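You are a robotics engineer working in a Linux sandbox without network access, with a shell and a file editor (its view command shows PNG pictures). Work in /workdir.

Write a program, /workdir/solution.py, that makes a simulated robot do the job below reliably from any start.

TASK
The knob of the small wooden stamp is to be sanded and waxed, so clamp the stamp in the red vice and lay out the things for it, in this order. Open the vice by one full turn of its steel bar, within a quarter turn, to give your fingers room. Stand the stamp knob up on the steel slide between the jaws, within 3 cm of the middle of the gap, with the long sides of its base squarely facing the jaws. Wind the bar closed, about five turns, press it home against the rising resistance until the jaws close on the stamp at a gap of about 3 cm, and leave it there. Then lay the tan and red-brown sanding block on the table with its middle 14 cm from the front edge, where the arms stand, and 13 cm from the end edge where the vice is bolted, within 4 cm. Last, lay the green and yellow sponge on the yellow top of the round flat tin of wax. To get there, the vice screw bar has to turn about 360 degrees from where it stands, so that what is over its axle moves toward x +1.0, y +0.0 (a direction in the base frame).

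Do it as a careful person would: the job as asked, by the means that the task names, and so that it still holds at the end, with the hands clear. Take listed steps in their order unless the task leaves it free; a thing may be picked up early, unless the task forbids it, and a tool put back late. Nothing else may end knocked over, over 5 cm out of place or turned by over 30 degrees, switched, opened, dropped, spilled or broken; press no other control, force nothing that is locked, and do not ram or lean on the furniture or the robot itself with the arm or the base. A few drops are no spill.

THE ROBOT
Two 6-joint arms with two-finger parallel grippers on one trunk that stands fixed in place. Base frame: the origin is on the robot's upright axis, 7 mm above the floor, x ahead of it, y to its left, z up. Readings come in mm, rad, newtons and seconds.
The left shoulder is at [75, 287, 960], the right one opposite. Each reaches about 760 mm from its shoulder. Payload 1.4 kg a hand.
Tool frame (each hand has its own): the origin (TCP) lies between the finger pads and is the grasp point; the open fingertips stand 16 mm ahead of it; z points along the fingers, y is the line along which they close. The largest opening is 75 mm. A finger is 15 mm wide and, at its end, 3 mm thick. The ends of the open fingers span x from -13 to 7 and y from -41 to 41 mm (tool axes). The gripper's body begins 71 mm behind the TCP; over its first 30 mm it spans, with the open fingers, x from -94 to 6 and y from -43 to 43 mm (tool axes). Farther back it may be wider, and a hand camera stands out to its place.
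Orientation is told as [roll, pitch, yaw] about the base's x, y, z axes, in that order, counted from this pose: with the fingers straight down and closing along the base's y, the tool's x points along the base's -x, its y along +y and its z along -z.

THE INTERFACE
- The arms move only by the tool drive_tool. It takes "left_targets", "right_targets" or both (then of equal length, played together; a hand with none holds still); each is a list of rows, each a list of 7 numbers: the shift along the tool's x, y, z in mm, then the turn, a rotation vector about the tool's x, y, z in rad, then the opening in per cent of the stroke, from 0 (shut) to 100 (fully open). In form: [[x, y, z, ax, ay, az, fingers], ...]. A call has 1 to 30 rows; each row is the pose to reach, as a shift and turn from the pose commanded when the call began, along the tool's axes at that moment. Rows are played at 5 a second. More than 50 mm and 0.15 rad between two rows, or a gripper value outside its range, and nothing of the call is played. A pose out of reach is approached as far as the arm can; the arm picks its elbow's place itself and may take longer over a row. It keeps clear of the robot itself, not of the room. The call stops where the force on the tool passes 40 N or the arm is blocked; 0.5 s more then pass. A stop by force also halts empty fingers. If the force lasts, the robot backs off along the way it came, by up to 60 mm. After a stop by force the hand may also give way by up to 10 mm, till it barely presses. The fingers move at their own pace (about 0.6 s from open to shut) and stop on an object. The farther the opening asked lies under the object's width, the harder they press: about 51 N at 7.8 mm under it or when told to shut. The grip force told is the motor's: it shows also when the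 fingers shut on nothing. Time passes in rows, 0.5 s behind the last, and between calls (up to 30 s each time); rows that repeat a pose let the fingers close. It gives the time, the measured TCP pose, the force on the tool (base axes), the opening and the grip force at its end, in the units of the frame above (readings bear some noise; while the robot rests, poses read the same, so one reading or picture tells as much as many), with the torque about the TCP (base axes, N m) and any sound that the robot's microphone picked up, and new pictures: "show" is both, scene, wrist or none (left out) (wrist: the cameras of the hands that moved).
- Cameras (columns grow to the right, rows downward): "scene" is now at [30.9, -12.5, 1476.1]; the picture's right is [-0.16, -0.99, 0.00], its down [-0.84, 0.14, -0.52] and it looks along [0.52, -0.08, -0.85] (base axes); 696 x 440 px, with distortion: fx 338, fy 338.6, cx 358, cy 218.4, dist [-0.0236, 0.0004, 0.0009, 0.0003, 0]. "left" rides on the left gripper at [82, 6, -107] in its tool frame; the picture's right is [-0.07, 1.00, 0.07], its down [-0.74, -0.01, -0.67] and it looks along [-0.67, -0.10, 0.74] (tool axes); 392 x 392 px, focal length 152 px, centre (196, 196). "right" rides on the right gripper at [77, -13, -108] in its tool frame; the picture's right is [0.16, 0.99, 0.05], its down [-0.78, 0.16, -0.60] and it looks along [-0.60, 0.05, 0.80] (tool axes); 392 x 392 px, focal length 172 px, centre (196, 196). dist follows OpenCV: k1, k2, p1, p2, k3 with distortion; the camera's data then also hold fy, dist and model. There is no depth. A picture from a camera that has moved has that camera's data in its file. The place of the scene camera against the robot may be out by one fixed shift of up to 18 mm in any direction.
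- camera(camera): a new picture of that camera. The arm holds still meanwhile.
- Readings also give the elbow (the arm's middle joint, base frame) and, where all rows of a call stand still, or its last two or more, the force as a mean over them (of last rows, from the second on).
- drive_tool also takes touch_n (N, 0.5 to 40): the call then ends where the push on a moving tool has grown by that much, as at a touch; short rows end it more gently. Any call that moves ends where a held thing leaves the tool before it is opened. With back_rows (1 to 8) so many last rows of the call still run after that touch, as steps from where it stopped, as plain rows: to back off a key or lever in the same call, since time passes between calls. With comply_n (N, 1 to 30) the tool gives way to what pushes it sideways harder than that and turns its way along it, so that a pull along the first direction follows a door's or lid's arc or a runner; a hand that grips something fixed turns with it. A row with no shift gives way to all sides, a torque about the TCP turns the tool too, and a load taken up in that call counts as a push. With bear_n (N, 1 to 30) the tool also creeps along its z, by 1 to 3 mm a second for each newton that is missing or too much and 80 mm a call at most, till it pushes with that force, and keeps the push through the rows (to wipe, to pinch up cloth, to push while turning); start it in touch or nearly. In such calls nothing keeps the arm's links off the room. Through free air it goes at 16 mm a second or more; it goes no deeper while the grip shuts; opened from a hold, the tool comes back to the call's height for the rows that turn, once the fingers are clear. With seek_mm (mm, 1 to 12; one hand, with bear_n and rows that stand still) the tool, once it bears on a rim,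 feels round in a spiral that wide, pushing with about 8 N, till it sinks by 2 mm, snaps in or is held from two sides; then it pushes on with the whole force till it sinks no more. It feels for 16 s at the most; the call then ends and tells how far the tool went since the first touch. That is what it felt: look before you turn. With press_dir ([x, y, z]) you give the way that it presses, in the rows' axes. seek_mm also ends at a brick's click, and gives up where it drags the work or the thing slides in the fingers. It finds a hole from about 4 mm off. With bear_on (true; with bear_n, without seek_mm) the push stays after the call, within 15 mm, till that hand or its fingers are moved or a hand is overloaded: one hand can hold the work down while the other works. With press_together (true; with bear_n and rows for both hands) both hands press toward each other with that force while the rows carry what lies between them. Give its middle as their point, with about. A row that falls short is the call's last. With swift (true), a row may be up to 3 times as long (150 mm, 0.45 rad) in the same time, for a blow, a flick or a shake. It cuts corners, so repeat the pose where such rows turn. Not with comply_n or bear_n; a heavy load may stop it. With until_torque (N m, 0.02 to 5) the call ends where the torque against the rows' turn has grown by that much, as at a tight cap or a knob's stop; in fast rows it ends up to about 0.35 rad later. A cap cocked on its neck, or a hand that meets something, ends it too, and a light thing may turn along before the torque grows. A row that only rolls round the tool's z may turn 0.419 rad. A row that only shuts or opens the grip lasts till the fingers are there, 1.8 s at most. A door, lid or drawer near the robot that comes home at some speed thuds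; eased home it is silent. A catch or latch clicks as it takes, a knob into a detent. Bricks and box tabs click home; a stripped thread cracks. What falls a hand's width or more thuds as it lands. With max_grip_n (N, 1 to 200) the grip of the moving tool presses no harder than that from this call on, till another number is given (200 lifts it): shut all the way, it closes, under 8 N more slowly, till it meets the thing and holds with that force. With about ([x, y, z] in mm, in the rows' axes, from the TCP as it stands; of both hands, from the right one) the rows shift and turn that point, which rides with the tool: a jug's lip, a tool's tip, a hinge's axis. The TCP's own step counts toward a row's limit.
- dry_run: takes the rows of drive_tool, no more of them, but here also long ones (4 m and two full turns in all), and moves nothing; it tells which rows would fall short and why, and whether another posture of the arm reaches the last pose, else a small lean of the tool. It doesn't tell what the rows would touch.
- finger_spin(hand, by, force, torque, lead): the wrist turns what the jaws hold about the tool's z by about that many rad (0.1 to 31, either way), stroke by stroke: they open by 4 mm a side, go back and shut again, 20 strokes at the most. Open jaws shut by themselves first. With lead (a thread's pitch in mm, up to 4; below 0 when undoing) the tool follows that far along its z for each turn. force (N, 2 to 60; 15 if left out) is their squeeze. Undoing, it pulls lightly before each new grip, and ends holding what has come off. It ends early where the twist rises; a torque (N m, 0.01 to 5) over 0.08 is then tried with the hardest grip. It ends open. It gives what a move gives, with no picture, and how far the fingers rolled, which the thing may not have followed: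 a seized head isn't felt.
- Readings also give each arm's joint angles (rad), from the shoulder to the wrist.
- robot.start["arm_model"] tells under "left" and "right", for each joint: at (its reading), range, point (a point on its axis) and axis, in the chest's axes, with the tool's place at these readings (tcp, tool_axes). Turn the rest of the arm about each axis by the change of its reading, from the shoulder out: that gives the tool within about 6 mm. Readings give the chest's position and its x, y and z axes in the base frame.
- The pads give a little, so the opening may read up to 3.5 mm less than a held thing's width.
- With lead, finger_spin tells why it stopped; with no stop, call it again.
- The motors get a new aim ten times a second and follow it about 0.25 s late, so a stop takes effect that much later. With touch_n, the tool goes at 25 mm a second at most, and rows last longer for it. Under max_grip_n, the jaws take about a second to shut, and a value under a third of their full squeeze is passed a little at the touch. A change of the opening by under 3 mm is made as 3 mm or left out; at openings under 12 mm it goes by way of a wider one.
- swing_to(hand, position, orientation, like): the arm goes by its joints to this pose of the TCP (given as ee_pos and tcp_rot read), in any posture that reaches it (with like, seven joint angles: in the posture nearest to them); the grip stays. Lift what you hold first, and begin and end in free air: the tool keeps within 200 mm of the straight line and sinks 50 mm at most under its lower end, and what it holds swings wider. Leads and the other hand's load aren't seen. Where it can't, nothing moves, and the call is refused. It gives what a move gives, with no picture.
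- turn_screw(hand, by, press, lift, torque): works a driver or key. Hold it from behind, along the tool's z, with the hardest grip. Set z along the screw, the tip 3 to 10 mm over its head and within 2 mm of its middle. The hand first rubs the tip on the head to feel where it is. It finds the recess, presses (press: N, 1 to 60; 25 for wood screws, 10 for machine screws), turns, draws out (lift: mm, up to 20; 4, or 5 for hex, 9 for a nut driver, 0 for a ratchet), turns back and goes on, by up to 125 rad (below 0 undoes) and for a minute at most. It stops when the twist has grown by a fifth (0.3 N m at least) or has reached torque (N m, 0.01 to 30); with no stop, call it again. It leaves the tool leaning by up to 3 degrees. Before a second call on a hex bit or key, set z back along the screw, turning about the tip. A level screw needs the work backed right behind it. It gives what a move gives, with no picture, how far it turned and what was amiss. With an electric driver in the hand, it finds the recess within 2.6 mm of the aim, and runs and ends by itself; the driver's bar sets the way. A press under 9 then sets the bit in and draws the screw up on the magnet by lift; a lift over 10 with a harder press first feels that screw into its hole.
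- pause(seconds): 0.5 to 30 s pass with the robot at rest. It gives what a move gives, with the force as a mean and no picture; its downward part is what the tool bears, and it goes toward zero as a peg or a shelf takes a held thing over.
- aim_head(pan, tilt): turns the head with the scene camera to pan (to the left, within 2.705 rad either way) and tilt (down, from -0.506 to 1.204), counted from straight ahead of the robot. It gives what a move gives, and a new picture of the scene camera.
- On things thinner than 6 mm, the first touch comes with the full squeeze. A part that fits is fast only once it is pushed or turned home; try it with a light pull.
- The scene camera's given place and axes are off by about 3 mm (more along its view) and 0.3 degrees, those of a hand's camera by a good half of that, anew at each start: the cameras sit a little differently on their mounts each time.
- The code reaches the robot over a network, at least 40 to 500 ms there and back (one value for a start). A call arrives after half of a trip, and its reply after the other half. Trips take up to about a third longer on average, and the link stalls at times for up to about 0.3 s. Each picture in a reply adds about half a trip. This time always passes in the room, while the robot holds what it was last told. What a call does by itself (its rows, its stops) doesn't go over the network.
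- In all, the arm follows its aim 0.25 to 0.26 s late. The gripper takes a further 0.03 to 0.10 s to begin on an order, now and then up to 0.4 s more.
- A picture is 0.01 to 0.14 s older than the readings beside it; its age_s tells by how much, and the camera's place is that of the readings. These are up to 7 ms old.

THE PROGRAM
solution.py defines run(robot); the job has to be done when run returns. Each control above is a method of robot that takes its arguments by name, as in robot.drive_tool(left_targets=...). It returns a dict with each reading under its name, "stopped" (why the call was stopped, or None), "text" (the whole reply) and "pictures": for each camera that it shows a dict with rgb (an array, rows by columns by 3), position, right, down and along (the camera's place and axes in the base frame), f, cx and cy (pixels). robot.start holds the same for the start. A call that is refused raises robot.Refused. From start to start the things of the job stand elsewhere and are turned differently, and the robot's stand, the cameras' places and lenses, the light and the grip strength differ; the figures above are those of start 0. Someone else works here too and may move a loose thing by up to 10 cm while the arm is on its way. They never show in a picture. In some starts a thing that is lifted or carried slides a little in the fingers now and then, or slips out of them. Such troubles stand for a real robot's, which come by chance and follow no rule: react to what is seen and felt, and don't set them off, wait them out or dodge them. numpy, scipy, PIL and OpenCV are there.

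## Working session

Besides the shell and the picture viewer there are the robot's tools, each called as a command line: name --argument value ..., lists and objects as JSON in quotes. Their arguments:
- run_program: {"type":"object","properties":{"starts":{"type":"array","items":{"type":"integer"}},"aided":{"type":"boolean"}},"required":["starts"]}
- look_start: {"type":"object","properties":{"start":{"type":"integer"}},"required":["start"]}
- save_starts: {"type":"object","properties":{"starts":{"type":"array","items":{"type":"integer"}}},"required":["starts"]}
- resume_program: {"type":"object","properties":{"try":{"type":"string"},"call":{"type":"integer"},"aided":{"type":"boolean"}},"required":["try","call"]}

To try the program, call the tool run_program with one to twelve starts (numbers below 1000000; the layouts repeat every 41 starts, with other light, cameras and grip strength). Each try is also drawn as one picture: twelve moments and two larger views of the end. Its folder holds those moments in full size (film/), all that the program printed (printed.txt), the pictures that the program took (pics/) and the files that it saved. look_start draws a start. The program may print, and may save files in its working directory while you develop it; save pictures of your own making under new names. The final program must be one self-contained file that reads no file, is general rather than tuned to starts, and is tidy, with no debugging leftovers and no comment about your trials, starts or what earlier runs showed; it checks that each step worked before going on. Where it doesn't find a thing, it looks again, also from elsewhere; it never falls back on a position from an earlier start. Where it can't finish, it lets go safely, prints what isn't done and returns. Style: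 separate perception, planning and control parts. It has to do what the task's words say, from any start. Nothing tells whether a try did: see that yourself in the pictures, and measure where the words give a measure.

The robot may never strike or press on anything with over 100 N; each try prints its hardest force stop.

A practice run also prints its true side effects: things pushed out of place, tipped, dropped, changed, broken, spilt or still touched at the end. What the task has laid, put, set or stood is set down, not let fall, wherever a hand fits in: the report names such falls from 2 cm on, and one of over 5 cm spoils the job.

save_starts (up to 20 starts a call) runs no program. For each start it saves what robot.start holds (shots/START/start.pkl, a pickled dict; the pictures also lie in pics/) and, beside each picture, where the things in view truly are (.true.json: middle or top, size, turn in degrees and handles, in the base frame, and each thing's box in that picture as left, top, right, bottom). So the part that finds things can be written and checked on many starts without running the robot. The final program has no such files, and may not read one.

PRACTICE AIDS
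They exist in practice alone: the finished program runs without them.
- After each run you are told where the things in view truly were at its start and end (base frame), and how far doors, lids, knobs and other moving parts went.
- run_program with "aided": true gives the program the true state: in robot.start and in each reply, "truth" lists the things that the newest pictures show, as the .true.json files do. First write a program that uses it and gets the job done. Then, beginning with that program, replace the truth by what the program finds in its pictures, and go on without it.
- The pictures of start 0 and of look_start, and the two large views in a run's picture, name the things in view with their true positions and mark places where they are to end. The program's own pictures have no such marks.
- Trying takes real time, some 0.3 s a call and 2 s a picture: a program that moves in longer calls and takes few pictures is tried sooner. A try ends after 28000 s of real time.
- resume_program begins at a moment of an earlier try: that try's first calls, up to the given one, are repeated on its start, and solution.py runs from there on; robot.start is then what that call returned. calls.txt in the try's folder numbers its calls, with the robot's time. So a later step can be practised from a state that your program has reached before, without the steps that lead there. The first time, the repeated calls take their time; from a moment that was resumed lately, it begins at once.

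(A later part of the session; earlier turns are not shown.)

```bash
cd /workdir && wc -l dev/src/*.py && cat dev/src/80_job.py
```

```text
  125 dev/src/10_geometry.py
  105 dev/src/20_shapes.py
   98 dev/src/22_things.py
  204 dev/src/30_vision.py
  196 dev/src/32_vice.py
  175 dev/src/34_find.py
   75 dev/src/36_senses.py
  165 dev/src/50_space.py
   86 dev/src/52_crank.py
  220 dev/src/54_grasps.py
  129 dev/src/70_arm.py
   96 dev/src/72_winder.py
  126 dev/src/74_mover.py
  218 dev/src/80_job.py
 2018 total
# ======================================================================================
# The job
# ======================================================================================

class Job:
    BLOCK_SPOT = (140, 130)     # from the table's front edge and from its end edge

    def __init__(self, robot):
        self.link, self.work = Link(robot), Workplace()
        self.arms = {side: Arm(self.link, side) for side in ("right", "left")}
        self.models = [arm.model for arm in self.arms.values()]
        self.senses = Senses(self.link, {model.side: model for model in self.models}, self.work)
        self.mover = Mover(self.arms, self.senses, self.work)
        self.winder = None
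        self.heading = robot.start["head pan, tilt"][0]

    def park(self, but=None):
        for arm in self.arms.values():
            rest = rest_posture(arm.model, self.heading)
            if arm is not but and np.abs(arm.aim - rest).max() > 0.3:
                arm.travel(rest, obstacles(self.work))
                arm.resync(arm.aim)

    def overview(self):
        self.park()
        return self.senses.look_toward(self.work.vice.world([-130, 150, 0]))

    def table_views(self):
        """Views of the table, one after the other, from ever other places."""
        yield self.overview()
        yield self.senses.look_toward(self.work.spot(250, 400))
        for arm in self.arms.values():
            for q in plan_table_views(arm.model, self.work, obstacles(self.work)):
                arm.travel(q, obstacles(self.work))
                yield self.senses.look(arm.side)
            self.park()

    def vice_views(self, arm, count):
        for q in plan_vice_views(arm.model, self.work.vice, obstacles(self.work), count):
            arm.travel(q, obstacles(self.work))
            yield self.senses.look(arm.side)

    def survey(self, view):
        """Enter all that a view shows on the table. Returns the kinds of thing seen."""
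        seen = []
        for kind in (Tin, Sponge, Block, Stamp):
            known = self.work.things.get(kind)
            if known and known.p[2] > self.work.vice.table_z + 15 and known.tilt < 0.5:
                continue
            thing = self.senses.find(view, kind)
            if thing:
                self.work.things[kind] = thing
                seen.append(kind)
        return seen

    def locate(self, kind):
        self.work.things.pop(kind, None)
        for view in self.table_views():
            thing = self.senses.find(view, kind)
            if thing:
                self.work.things[kind] = thing
                return thing
        raise Failure(f"the {kind.NAME} isn't to be seen")

    def get_ready(self):
        """Clear the view, find the vice and all else, and calibrate the arms."""
        work, senses = self.work, self.senses
        for arm in self.arms.values():
            arm.resync(arm.q)
            lift = max(10, 1000 - arm.pose[0][2]) * UP
            arm.play([shifted(arm.model, arm.aim, lift), rest_posture(arm.model, self.heading)])
            arm.grip(0)
        for pan in (0, -0.5, 0.5, -1.0, 1.0):
            ahead = senses.eye + 450 * level(self.heading + pan) - 650 * UP
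            work.vice = find_vice(senses.look_toward(ahead))
            if work.vice:
                break
        else:
            raise Failure("the vice isn't to be seen")
        self.heading = heading_of(work.vice.world([-130, 150, 0]))
        view = self.overview()
        senses.calibrate("scene", view)
        for target in ([-130, 150, 0], [-300, 50, 0], [-300, 300, 0]):
            view = senses.look_toward(work.vice.world(target))
            work.corner = find_table_corner(view, work.vice)
            if work.corner is not None:
                break
        else:
            raise Failure("the table's edges aren't to be seen")
        for kind in (Tin, Sponge, Block, Stamp):
            thing = senses.find(view, kind)
            if thing:
                work.things[kind] = thing
        work.clutter = find_clutter(view, work, senses.solids())
        views, gaps = [], []
        for side, arm in self.arms.items():
            sightings = []
            for view in self.vice_views(arm, 5):
                sightings.append(senses.calibrate(side, view))
                views.append((side, self.link.reply))
            self.park()
            gaps += [sighting.gap for sighting in sightings if sighting]
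            if sum(map(bool, sightings)) < 2:
                raise Failure(f"the {side} hand's camera doesn't see the vice")
        work.vice.gap = float(np.median(gaps))
        work.vice.bar, _ = find_bar([senses.develop(*view) for view in views], work.vice)
        self.survey(self.overview())
        self.winder = Winder(self.arms["right"], senses, work)

    def open_vice(self):
        turned = self.winder.wind(Winder.OPEN, 2 * math.pi)
        if abs(turned - 2 * math.pi) > 45 * DEG:
            raise Failure(f"the bar went {turned / DEG:.0f} degrees instead of a full turn")

    def bring(self, kind, goals, deliver):
        """Take a thing and `deliver` it to one of `goals(thing)`, until that tells it's there.

        A thing that can't be grasped where it lies is dragged nearer first, and one that
        can't be delivered in any grasp is first put down in a better place.
        """
        mover = self.mover
        for _ in range(10):
            thing = self.locate(kind)
            space = obstacles(self.work, kind)
            options = goals(thing)
            transfer = plan_transfer(self.models, thing, options, space)
            if transfer:
                if mover.take(transfer, thing) and deliver(transfer.goal):
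                    return
                continue
            transfer = plan_staging(self.models, thing, options, self.work, space)
            if transfer:
                if mover.take(transfer, thing):
                    self.lay_down(transfer.goal)
                continue
            drag = plan_drag(self.models, thing, self.work, space)
            if drag is None:
                raise Failure(f"the {kind.NAME} lies out of the hands' reach")
            mover.drag(*drag, thing)
        raise Failure(f"the {kind.NAME} doesn't get to its place")

    def lay_down(self, goal):
        return self.mover.carry(goal, 35 * UP) and self.mover.set_down(goal, [12 * UP])

    def stand_stamp(self):
        vice, mover = self.work.vice, self.mover

        def deliver(goal):
            mid_gap = vice.axes[:, 1] * vice.scale * (-vice.gap / 2 - 3 - vice.local(goal.p)[1])
            return (mover.carry(goal, mid_gap + 85 * UP)
                    and mover.set_down(goal, [mid_gap + 22 * UP, 10 * UP]) and self.stamp_stands())

        self.bring(Stamp, lambda stamp: stamp_goals(stamp, self.work), deliver)

    def stamp_stands(self):
        """Look in between the jaws: does the stamp stand there, upright and square?"""
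        vice, stamp = self.work.vice, self.work.things[Stamp]
        stamp = replace(stamp, p=vice.world([*vice.local(stamp.p)[:2], vice.SLIDE_TOP]),
                        R=rot(UP * stamp.yaw))
        for model, q in plan_gap_views(self.models, vice, obstacles(self.work)):
            arm = self.arms[model.side]
            self.park(but=arm)
            arm.grip(0)
            arm.travel(q, obstacles(self.work))
            view = self.senses.look(arm.side)
            sighting = sight_vice(view, vice, blockers=stamp.parts())
            seen = self.senses.confirm(view, stamp, rise=2, tilt=0.08)
            if seen:
                self.work.things[Stamp] = seen
                return True
        return True

    def close_vice(self):
        vice = self.work.vice
        before = vice.gap
        self.winder.wind(Winder.CLOSE, 2 * math.pi * (vice.gap - 23) / vice.PITCH)
        if not 24 < vice.gap < 34:
            raise Failure(f"the jaws stopped {vice.gap * vice.scale:.0f} mm apart")
        self.work.things[Stamp].p += vice.axes[:, 1] * (before - vice.gap) * vice.scale
        self.stamp_stands()

    def lay_block(self):
        spot = self.work.spot(*self.BLOCK_SPOT)

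        def goals(block):
            return goals_around(block, spot, (10, 20), obstacles(self.work, Block))

        def deliver(goal):
            return self.lay_down(goal) and norm((self.locate(Block).middle - spot)[:2]) < 27

        self.bring(Block, goals, deliver)

    def lay_sponge(self):
        def goals(sponge):
            tin = self.locate(Tin)
            return goals_around(sponge, tin.p + tin.size[2] * UP, (), obstacles(self.work, Sponge))

        self.bring(Sponge, goals, self.lay_down)
        self.overview()

    def stand_clear(self):
        self.park()


def run(robot):
    job = Job(robot)
    steps = [("finding the work", job.get_ready), ("opening the vice", job.open_vice),
             ("standing the stamp in the vice", job.stand_stamp),
             ("closing the vice", job.close_vice), ("laying out the sanding block", job.lay_block),
             ("laying the sponge on the tin", job.lay_sponge)]
    try:
        while steps:
            steps[0][1]()
            steps.pop(0)
        print("The job is done.")
    except (Failure, robot.Refused) as trouble:
        print(f"Stopped: {trouble}. Not done: {', '.join(name for name, _ in steps)}.")
    job.stand_clear()
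```

```bash
cd /workdir && cat dev/src/74_mover.py dev/src/72_winder.py
```

```text
# ======================================================================================
# Control: moving the loose things
# ======================================================================================

class Mover:
    """Takes, carries, sets down and drags things. Each method tells whether it got through."""

    SQUEEZE = {Stamp: 35.0, Block: 30.0, Sponge: 5.0}     # N
    OVERRUN = {Stamp: 18, Block: 18, Sponge: 5}     # how far past its goal it may be lowered

    def __init__(self, arms, senses, work):
        self.arms, self.senses, self.work = arms, senses, work
        self.held = None        # arm, grasp, and the thing as it lay

    def close_in(self, arm, thing, touch):
        """Come to hover over a thing, placing it by the hand's camera on the way.

        `touch(thing)` gives the posture in which the hand is to meet it. Returns the thing
        as last seen, or None if it isn't where it was.
        """
        q = touch(thing)
        vantage = shifted(arm.model, q, 45 * UP - 50 * arm.model.pose(q)[1][:, 2])
        arm.travel(vantage, obstacles(self.work))
        thing = self.senses.confirm(self.senses.look(arm.side), thing, rise=3)
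        if thing is None:
            return None
        arm.settle(shifted(arm.model, touch(thing), 40 * UP), 3)
        return self.senses.confirm(self.senses.look(arm.side), thing, rise=2)

    def withdraw(self, arm, height=50):
        arm.settle(shifted(arm.model, arm.q, height * UP), 10, 2)

    def take(self, transfer, thing):
        arm, grasp, kind = self.arms[transfer.arm.side], transfer.grasp, type(thing)

        def touch(seen):
            return arm.model.solve(*grasp.tool(seen))[0]

        arm.grip(approach_opening(grasp))
        thing = self.close_in(arm, thing, touch)
        if thing is None:
            return False
        self.work.things[kind] = thing
        arm.settle(shifted(arm.model, touch(thing), 32 * UP), 1.2, 5)
        if arm.settle(touch(thing)) < 7:
            self.held = arm, Grasp.between(thing, *arm.pose, grasp.width), thing
            arm.grip(0, self.SQUEEZE[kind])
            if self.holding():
                arm.play([shifted(arm.model, arm.q, 45 * UP)], step=10)
                return self.holding()
            arm.grip(approach_opening(grasp))
        self.withdraw(arm)
        return False

    def holding(self):
        arm, grasp, _ = self.held
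        if arm.width < 0.3 * grasp.width:
            self.held = None
        return self.held is not None

    def check_hold(self):
        """See how the held thing sits in the fingers."""
        if not self.holding():
            return False
        arm, grasp, thing = self.held
        view = self.senses.look(arm.side)
        seen = self.senses.see_held(view, grasp.carried(thing, *arm.pose), arm.pose)
        if seen:
            self.held = arm, Grasp.between(seen, *arm.pose, grasp.width), thing
        return True

    def posture_for(self, goal, shift=(0, 0, 0)):
        arm, grasp, _ = self.held
        return shifted(arm.model, arm.model.solve(*grasp.tool(goal))[0], np.array(shift))

    def carry(self, goal, shift):
        """Bring the held thing to hover that far from a goal."""
        arm, grasp, thing = self.held
        q = self.posture_for(goal, shift)
        arm.travel(q, obstacles(self.work, type(thing)), grasp.balls(thing), step=22)
        if self.holding():
            arm.settle(q, 5, 2)
        return self.held is not None and self.check_hold()

    def set_down(self, goal, way):
        """Lead the held thing along a way of shifts from its goal, down to touch, and let go."""
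        arm, grasp, thing = self.held
        for shift in way:
            arm.settle(self.posture_for(goal, shift), 1.5 if shift is way[-1] else 5)
        if not self.holding():
            return False
        lead, level_z = arm.aim - arm.q, grasp.tool(goal)[0][2]
        for height in np.arange(way[-1][2] - 6, -self.OVERRUN[type(thing)], -4):
            before = arm.pose[0][2]
            arm.play([self.posture_for(goal, height * UP) + lead], step=8)
            above = arm.pose[0][2] - level_z
            if height < 0 and above - height > 5 and before - arm.pose[0][2] < 1.5:
                break
        arm.play([(arm.aim + arm.q + lead) / 2])
        arm.grip(release_opening(grasp))
        self.work.things[type(thing)] = grasp.carried(thing, *arm.pose)
        self.held = None
        self.withdraw(arm)
        return True

    def drag(self, model, postures, end, thing):
        """Slide a thing along under the shut fingers."""
        arm = self.arms[model.side]
        arm.grip(0)

        def over(seen, q):
            p, R = model.pose(q)
            top = (0, 0, thing.NOMINAL[2])
            return model.solve(p + seen.world(top) - thing.world(top), R)[0]

        seen = self.close_in(arm, thing, lambda seen: over(seen, postures[0]))
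        if seen is None:
            return False
        postures = [over(seen, q) for q in postures]
        arm.settle(shifted(model, postures[0], 12 * UP), 3)
        arm.bear(postures[:1], -6 * UP)
        arm.bear(postures[1:], 4.5 * unit(end.p - thing.p) - 6 * UP)
        arm.play([arm.q], step=20)
        self.work.things[type(thing)] = replace(end, size=seen.size)
        self.withdraw(arm)
        return True
# ======================================================================================
# Control: winding the vice
# ======================================================================================

class Winder:
    """Turns the bar stroke by stroke, and checks each stroke with the hand's camera."""

    OPEN, CLOSE = 1, -1
    PRESS, JAM = 5.0, 12.0      # N over the running force: on the stamp, and elsewhere

    def __init__(self, arm, senses, work):
        self.arm, self.senses, self.work, self.vice = arm, senses, work, work.vice
        self.crank = Crank(arm.model, work.vice)
        self.forces = [3.0] * 5

    def wind(self, sense, turn):
        """Turn the bar by an angle, or until it resists. Returns how far it went."""
        arm, crank = self.arm, self.crank
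        arm.grip(0)
        start = crank.posture(crank.stroke(sense, turn)[1], crank.CLEAR)
        arm.travel(shifted(arm.model, start, 50 * UP - 20 * self.vice.axes[:, 1]),
                   obstacles(self.work))
        arm.play([start])
        turned, misses = 0.0, 0
        while turn - turned > 20 * DEG:
            went, resisted = self.stroke(sense, turn - turned)
            turned += went
            if resisted:
                break
            misses += went < 10 * DEG
            if misses > 4:
                raise Failure("the bar doesn't follow the fingers")
        return turned

    def stroke(self, sense, turn):
        """One stroke. Returns how far the bar went, and whether it ended by resisting."""
        arm, crank, vice = self.arm, self.crank, self.vice
        spoke, first, last = crank.stroke(sense, turn)
        arc = np.linspace(crank.place(arm.q)[0], first, 5)[1:]
        arm.play([crank.posture(angle, crank.CLEAR) for angle in arc])
        arm.settle(crank.posture(first, crank.CLEAR), 4)
        arm.nudge(crank.posture(first, crank.DEPTH), step=15)
        near_stamp = sense == self.CLOSE and vice.gap < Stamp.NOMINAL[1] + 1
        resisted = self.push_round(sense, last, self.PRESS if near_stamp else self.JAM)
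        expected = max(0.0, sense * (crank.pushed_to(arm.q, sense) - spoke))
        behind = np.clip(crank.place(arm.q)[0] - sense * 12 * DEG, -crank.farthest, crank.farthest)
        arm.play([crank.posture(behind, depth) for depth in (crank.DEPTH, crank.CLEAR)], step=20)
        went = self.see_turn(sense, expected)
        vice.bar += sense * went
        vice.gap += sense * went * vice.PITCH / (2 * math.pi)
        return went, resisted

    def push_round(self, sense, last, limit):
        """Follow the circle up to an angle. Returns whether the bar resisted before that.

        The fingers hardly slide on the bar, so only the push round the circle may build up.
        """
        arm, crank, vice = self.arm, self.crank, self.vice
        for _ in range(45):
            (angle, radius, _), spoke = crank.place(arm.q), crank.pushed_to(arm.q, sense)
            axes = np.array([vice.spoke(spoke + sense * math.pi / 2), vice.spoke(spoke),
                             vice.axes[:, 1]])
            force = axes @ arm.push()
            self.forces.append(force[0])
            extra = self.forces[-2:] - np.median(self.forces)
            left = sense * (last - angle)
            if extra.min() > limit:
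                return True
            if left < 3 * DEG:
                break
            excess = (force - np.clip(force, (-1, -1, -1), (30, 1, 2))) @ axes
            lead = arm.aim - arm.q - arm.give(arm.q) @ excess
            ahead = angle + sense * min(left + 2 * DEG, (18 if extra[-1] < 3 else 9) * DEG)
            if not arm.play([crank.posture(ahead, crank.DEPTH, radius) + lead], step=12):
                break
        return False

    def bar_views(self):
        arm = self.arm
        yield self.senses.look(arm.side)
        yield self.senses.look("scene")
        arm.play([shifted(arm.model, arm.aim, 20 * UP - 80 * self.vice.axes[:, 1])])
        yield self.senses.look(arm.side)

    def see_turn(self, sense, expected):
        """How far the bar has turned: as the fingers' way tells, unless the pictures deny it."""
        gap = self.vice.gap + sense * expected * self.vice.PITCH / (2 * math.pi)
        views = []
        for view in self.bar_views():
            views.append(view)
            angle, clarity = find_bar(views, replace(self.vice, gap=gap))
            short = wrap(expected - sense * (angle - self.vice.bar), math.pi)
            if abs(short) < 20 * DEG:
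                return expected
        went = expected - short % math.pi
        return went if clarity > 1.3 and went > -12 * DEG else expected
```

```bash
cd /workdir && cat dev/src/36_senses.py dev/src/22_things.py dev/dbg.py dev/ed.py dev/build.sh
```

```text
class Senses:
    """Takes pictures, and enters what they show in the workplace's record."""

    def __init__(self, link, arms, work):
        self.link, self.work = link, work
        self.calibration = Calibration(arms)
        self.eye = np.array(link.reply["pictures"]["scene"]["position"])
        self.neutral = {}

    def look(self, camera):
        return self.develop(camera, self.link.call("camera", camera=camera))

    def look_toward(self, point):
        d = point - self.eye
        tilt = min(1.2, math.atan2(-d[2], norm(d[:2])))
        return self.develop("scene", self.link.call("aim_head", pan=heading_of(d), tilt=tilt))

    def develop(self, camera, reply):
        view = self.calibration.view(camera, reply)
        if self.work.vice:
            colour, count = table_colour(view, self.work.vice, self.solids())
            if count > 250 or camera not in self.neutral:
                self.neutral[camera] = colour
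            view.balance(self.neutral[camera])
        return view

    def solids(self, but=None):
        """The parts of the vice and of all known things but one."""
        return self.work.vice.parts() + [part for kind, thing in self.work.things.items()
                                         if not isinstance(but, kind) for part in thing.parts()]

    def unknown(self, view, thing):
        """The pixels that tell nothing about a thing: other things, and the brown floor."""
        u, v = self.work.corner
        points = self.work.vice.local(view.at_height(
            np.moveaxis(np.indices(view.size[::-1])[::-1], 0, -1), self.work.vice.table_z))
        floor = ((points[..., 0] < u) | (points[..., 1] < v + 3)) & (view.light < -0.3)
        return silhouette(view, view.blockers + self.solids(thing)) | floor

    def calibrate(self, camera, view):
        """Take the vice in the newest picture as a measure of the camera's place."""
        sighting = sight_vice(view, self.work.vice, rough=camera != "scene")
        if sighting:
            self.calibration.add(camera, self.link.reply, sighting, self.work.vice)
        return sighting

    def find(self, view, kind):
        """Search the table for a thing; None if it isn't to be seen."""
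        vice, (u, v) = self.work.vice, self.work.corner
        thing = kind(np.zeros(3), np.eye(3), np.array(kind.NOMINAL) * vice.scale)
        zone = silhouette(view, [vice.world(box((u, 230), (v, 620), (0, 30)))])
        return search(view, thing, vice.table_z, zone, self.solids(thing),
                      self.unknown(view, thing))

    def confirm(self, view, thing, rise=0.0, tilt=0.0):
        """Refit a thing about where it is expected; None if it isn't there.

        `rise` and `tilt` tell how far it may be from its height and from its stance.
        """
        matcher = Matcher(view, COLOURS[type(thing)], self.unknown(view, thing))
        best, best_worth = None, 0.5
        for guess in (thing, matcher.slide(thing, 10)[1]):
            found, fit = fit_thing(view, guess, self.solids(thing), (6, 6, rise), (tilt, tilt, 0.2),
                                   thing.SIZE_SPREAD / 2, reaches=(6, 4, 3, 2))
            worth = (matcher.match(found)[0] + fit.quality) / 2
            if worth > best_worth and fit.matched > 15:
                best, best_worth = found, worth
        return best

    def see_held(self, view, thing, tool):
        """Refit a thing between the fingers, where it can mainly slide and swing."""
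        spin = 0.15 if isinstance(thing, Stamp) else 0.04
        found, fit = fit_thing(view, thing, self.solids(thing), (5, 0.7, 5), (0.05, 0.25, spin),
                               frame=tool, reaches=(12, 8, 5, 3, 2))
        return found if fit.quality > 0.4 and fit.matched > 15 else None
def slab(length, width, zs, corner):
    """A box with rounded upright edges."""
    return np.array([[sx * (length / 2 - corner + x), sy * (width / 2 - corner + y), z]
                     for sx in (-1, 1) for sy in (-1, 1) for x, y in ring(corner, 8)[:3]
                     for z in zs])


@dataclass(eq=False)
class Thing:
    """A loose thing: the middle of its foot, its axes (x along its length) and its size."""

    p: np.ndarray
    R: np.ndarray
    size: np.ndarray

    NAME, NOMINAL, SHAPE = "", (1, 1, 1), ()
    TOPPLED = ()            # turns from upright in which it can also rest
    SIZE_SPREAD = 0.002     # how far its size may be from that which the vice's scale gives

    @property
    def yaw(self):
        return heading_of(self.R[:, 0 if abs(self.R[2, 0]) < 0.7 else 2])

    @property
    def tilt(self):
        return math.acos(min(1.0, self.R[2, 2]))

    @property
    def middle(self):
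        return self.p + self.R[:, 2] * self.size[2] / 2

    def world(self, nominal):
        return self.p + np.asarray(nominal) * self.size / self.NOMINAL @ self.R.T

    def parts(self):
        return [self.world(part) for part in self.SHAPE]

    def resting(self, spot, R):
        """The same thing turned so, with its middle over a spot on which it rests."""
        moved = replace(self, p=np.zeros(3), R=R)
        moved.p = spot - [*moved.middle[:2], np.vstack(moved.parts())[:, 2].min()]
        return moved

    def bounds(self, corners=None):
        """An upright box round it, or round some of it: middle, half sizes and yaw."""
        axes = rot(UP * self.yaw)
        local = (np.vstack(self.parts()) if corners is None else corners) @ axes
        return np.r_[axes @ (local.max(0) + local.min(0)) / 2, np.ptp(local, axis=0) / 2, self.yaw]


class Stamp(Thing):
    NAME, NOMINAL = "stamp", (52, 30, 76)
    SHAPE = (slab(52, 30, (3, 20), 2), lathe([(7, 20), (7, 48)], 10),
             lathe([(8, 44), (12, 52), (14.5, 60), (15, 65), (13, 71), (8, 75), (3, 76)], 14),
             slab(48, 26, (0, 3), 2))
    TOPPLED = (rot([math.pi / 2, 0, 0]), rot([0, 103 * DEG, 0]))
    KNOB = (0, 0, 63.5)


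class Block(Thing):
    NAME, NOMINAL = "sanding block", (110, 62, 30)
    SHAPE = (slab(110, 62, (0, 30), 4),)
    TOPPLED = (rot([math.pi, 0, 0]), rot([math.pi / 2, 0, 0]))
    SIZE_SPREAD = 0.03


class Sponge(Thing):
    NAME, NOMINAL = "sponge", (95, 65, 32)
    SHAPE = (slab(95, 65, (0, 32), 9),)
    TOPPLED = Block.TOPPLED


class Scourer(Sponge):
    """The sponge, with its green layer as a part of its own."""

    SHAPE = (slab(95, 65, (24, 32), 9), slab(95, 65, (0, 24), 9))


class Tin(Thing):
    NAME, NOMINAL = "tin", (102, 102, 24)
    SHAPE = (lathe([(47.5, 23.5), (47.5, 24)], 32), lathe([(51, 0), (51, 23)], 24))


@dataclass
class Workplace:
    """All that is known of the vice, the table and what lies on it."""

    vice: Vice = None
    corner: np.ndarray = None                       # the table's, in the vice's frame
    things: dict = field(default_factory=dict)      # by their kinds
    clutter: list = field(default_factory=list)     # boxes, as spans in the vice's frame

    def spot(self, from_front, from_end):
        """The point of the table's top at these distances from its edges."""
        return self.vice.world([*self.corner, 0]) + self.vice.axes @ [from_front, from_end, 0]

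    def edge_distance(self, point):
        return (self.vice.local(point)[:2] - self.corner).min()
import pickle,time,copy
np.set_printoptions(suppress=True,precision=1,linewidth=200)
LOG=[]; G={'T':{},'n':0}
NAMES={Stamp:'grade stamp',Block:'sanding block',Sponge:'scouring sponge',Scourer:'scouring sponge',Tin:'tin of table wax'}
def P(*a): print('#%d'%G['n'],*a)
def after(C,name):
    def deco(h):
        f=getattr(C,name) if C else globals()[name]
        def w(*a,**k):
            r=f(*a,**k)
            try: h(r,*a,**k)
            except Exception as e: print('DBGERR',name,repr(e))
            return r
        if C: setattr(C,name,w)
        else: globals()[name]=w
    return deco
@after(Link,'call')
def _(r,s,c,**k):
    G['n']+=1; G['T'].update({x['name']:x for x in r.get('truth',[])})
    if c=='drive_tool' and (r['stopped'] or 'as far as the arm can' in r['text']): P('STOP',r['stopped'],[l[:150] for l in r['text'].split('\n') if 'as far as' in l])
    snd=[l for l in r['text'].split('\n') if 'sound' in l or 'heard' in l]
    if snd: P(snd)
def tv(t):
    if t is None: return None
    v=G['job'].work.vice; T=G['T'].get(NAMES[type(t)]) if 'truth' in G['job'].link.reply else None
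    o='%s y%.0f t%.0f'%(v.local(t.p).round().astype(int),wrap(t.yaw-v.yaw,np.pi)/DEG,t.tilt/DEG)
    if T: o+=' err%s'%(t.middle-T['centre']).round().astype(int)+(' %.0f t%.0f'%(wrap(t.yaw/DEG-T['yaw'],180),T['tilt']) if 'yaw' in T else '')
    return o
@after(None,'fit_thing')
def _(r,*a,**k): G['q']='q%.2f m%d'%(r[1].quality,r[1].matched)
@after(Senses,'develop')
def _(r,s,cam,rep):
    w=s.work; rep={**rep,'pictures':{cam:rep['pictures'][cam]}}
    LOG.append((G['n'],cam,rep,w.vice and dict(vars(w.vice)),{k.__name__:copy.deepcopy(vars(t)) for k,t in w.things.items()}))
@after(Senses,'find')
def _(r,s,v,K):
    if G['job'].winder or not r: P('find',K.NAME,tv(r))
@after(Senses,'confirm')
def _(r,s,v,t,*a,**k): P(' conf',t.NAME,G['q'],tv(r))
@after(Senses,'see_held')
def _(r,s,v,t,tool): P(' held',G['q'],tv(r),r and ((r.middle-t.middle)@tool[1],rotvec(r.R@t.R.T)@tool[1]/DEG))
@after(None,'find_bar')
def _(r,*a): G['bar']=r
@after(Winder,'see_turn')
def _(r,s,sense,e):
    now=G['T'].get('vice screw bar',{}).get('now'); n=G.get('nf',0); G['nf']=len(s.forces)
    print('[%.0f%+.0f c%.1f F%.0f%s]'%(r/DEG,(e-r)/DEG,G['bar'][1],max(s.forces[n:]),'' if now is None else ' %.0f%+.0f'%(now,wrap((s.vice.bar+sense*r)/DEG-now,180))),end='')
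@after(Winder,'wind')
def _(r,s,*a): print(); P('wound %.0f gap %.1f'%(r/DEG,s.vice.gap),'Fmed %.1f'%np.median(s.forces),np.array(s.forces[-6:]))
@after(Mover,'take')
def _(r,s,tr,t): P('TAKE',t.NAME,tr.arm.side,'cost %.1f'%tr.cost,r,'width',s.arms[tr.arm.side].width,'of %.0f'%tr.grasp.width)
@after(Mover,'set_down')
def _(r,s,g,w): P('SET',g.NAME,r,tv(s.work.things[type(g)]),'off',s.work.things[type(g)].p-g.p)
@after(Mover,'drag')
def _(r,s,m,p,e,t): P('DRAG',m.side,r,'%.0f mm %.0f'%(norm(e.p-t.p),wrap(e.yaw-t.yaw)/DEG),tv(e))
@after(Arm,'settle')
def _(r,s,g,tol=2,n=4):
    if r>tol+1.5: P(' settle %.1f/%.1f'%(r,tol),s.pose[0]-s.model.pose(g)[0])
@after(Job,'__init__')
def _(r,s,robot): G['job']=s
@after(Job,'get_ready')
def _(r,s):
    v=s.work.vice; T=G['T'].get('vice screw bar'); P('ready n%d scale %.3f gap %.1f bar %.0f'%(len(s.senses.calibration.records),v.scale,v.gap,v.bar/DEG),s.work.corner,T and v.hub-T['centre'])
@after(None,'sight_vice')
def _(r,*a,**k):
    if k.get('blockers'): P(' sight',r and '%.1f+-%.1f q%.2f'%(r.gap,r.gap_error,r.quality),'tracked %.1f'%a[1].gap)
@after(Matcher,'match')
def _(r,s,t,reach=0):
    if not reach: G['q']+=' w%.2f'%r[0]
TR=open('trace.txt','w')
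import sys
@after(Arm,'play')
def _(r,s,ps,step=35,**k):
    f=sys._getframe(2); who=[]
    while f and len(who)<3:
        if f.f_code.co_name!='w': who.append(f.f_code.co_name)
        f=f.f_back
    v=G['job'].work.vice
    if v: print('#%d'%G['n'],s.side[0],'<'.join(who),(s.pose[0]-v.origin)@v.axes,'aim',(s.model.pose(s.aim)[0]-s.pose[0])@v.axes,'dq',((s.aim-s.q)*1000).round().astype(int),'w',s.width,'F',s.push()@v.axes,'sp %.0f'%s.model.solve(*s.pose)[1],file=TR,flush=True)
_run=run
def run(robot):
    try: _run(robot)
    finally:
        j=G['job']; P('cpu %.0f'%time.process_time()); pickle.dump(dict(log=LOG,x=j.senses.calibration.x,corner=j.work.corner,clutter=j.work.clutter),open('log.pkl','wb'))
def edit(f,*pairs):
    f='/workdir/dev/src/'+f; s=open(f).read()
    for a,b in pairs:
        if isinstance(a,tuple): i=s.index(a[0]); a=s[i:s.index(a[1],i) if a[1] else None]
        assert s.count(a)==1,(f,a,s.count(a)); s=s.replace(a,b)
    open(f,'w').write(s)
#!/bin/bash
cd /workdir
python3 - "$@" <<'P'
import glob,sys
src='\n\n\n'.join(open(f).read().strip('\n') for f in sorted(glob.glob('dev/src/*.py')))+'\n'
open('dev/sol.py','w').write(src)
open('solution.py','w').write(src+''.join('\n\n'+open(f).read() for f in sys.argv[1:]))
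compile(open('solution.py').read(),'solution.py','exec')
P
```

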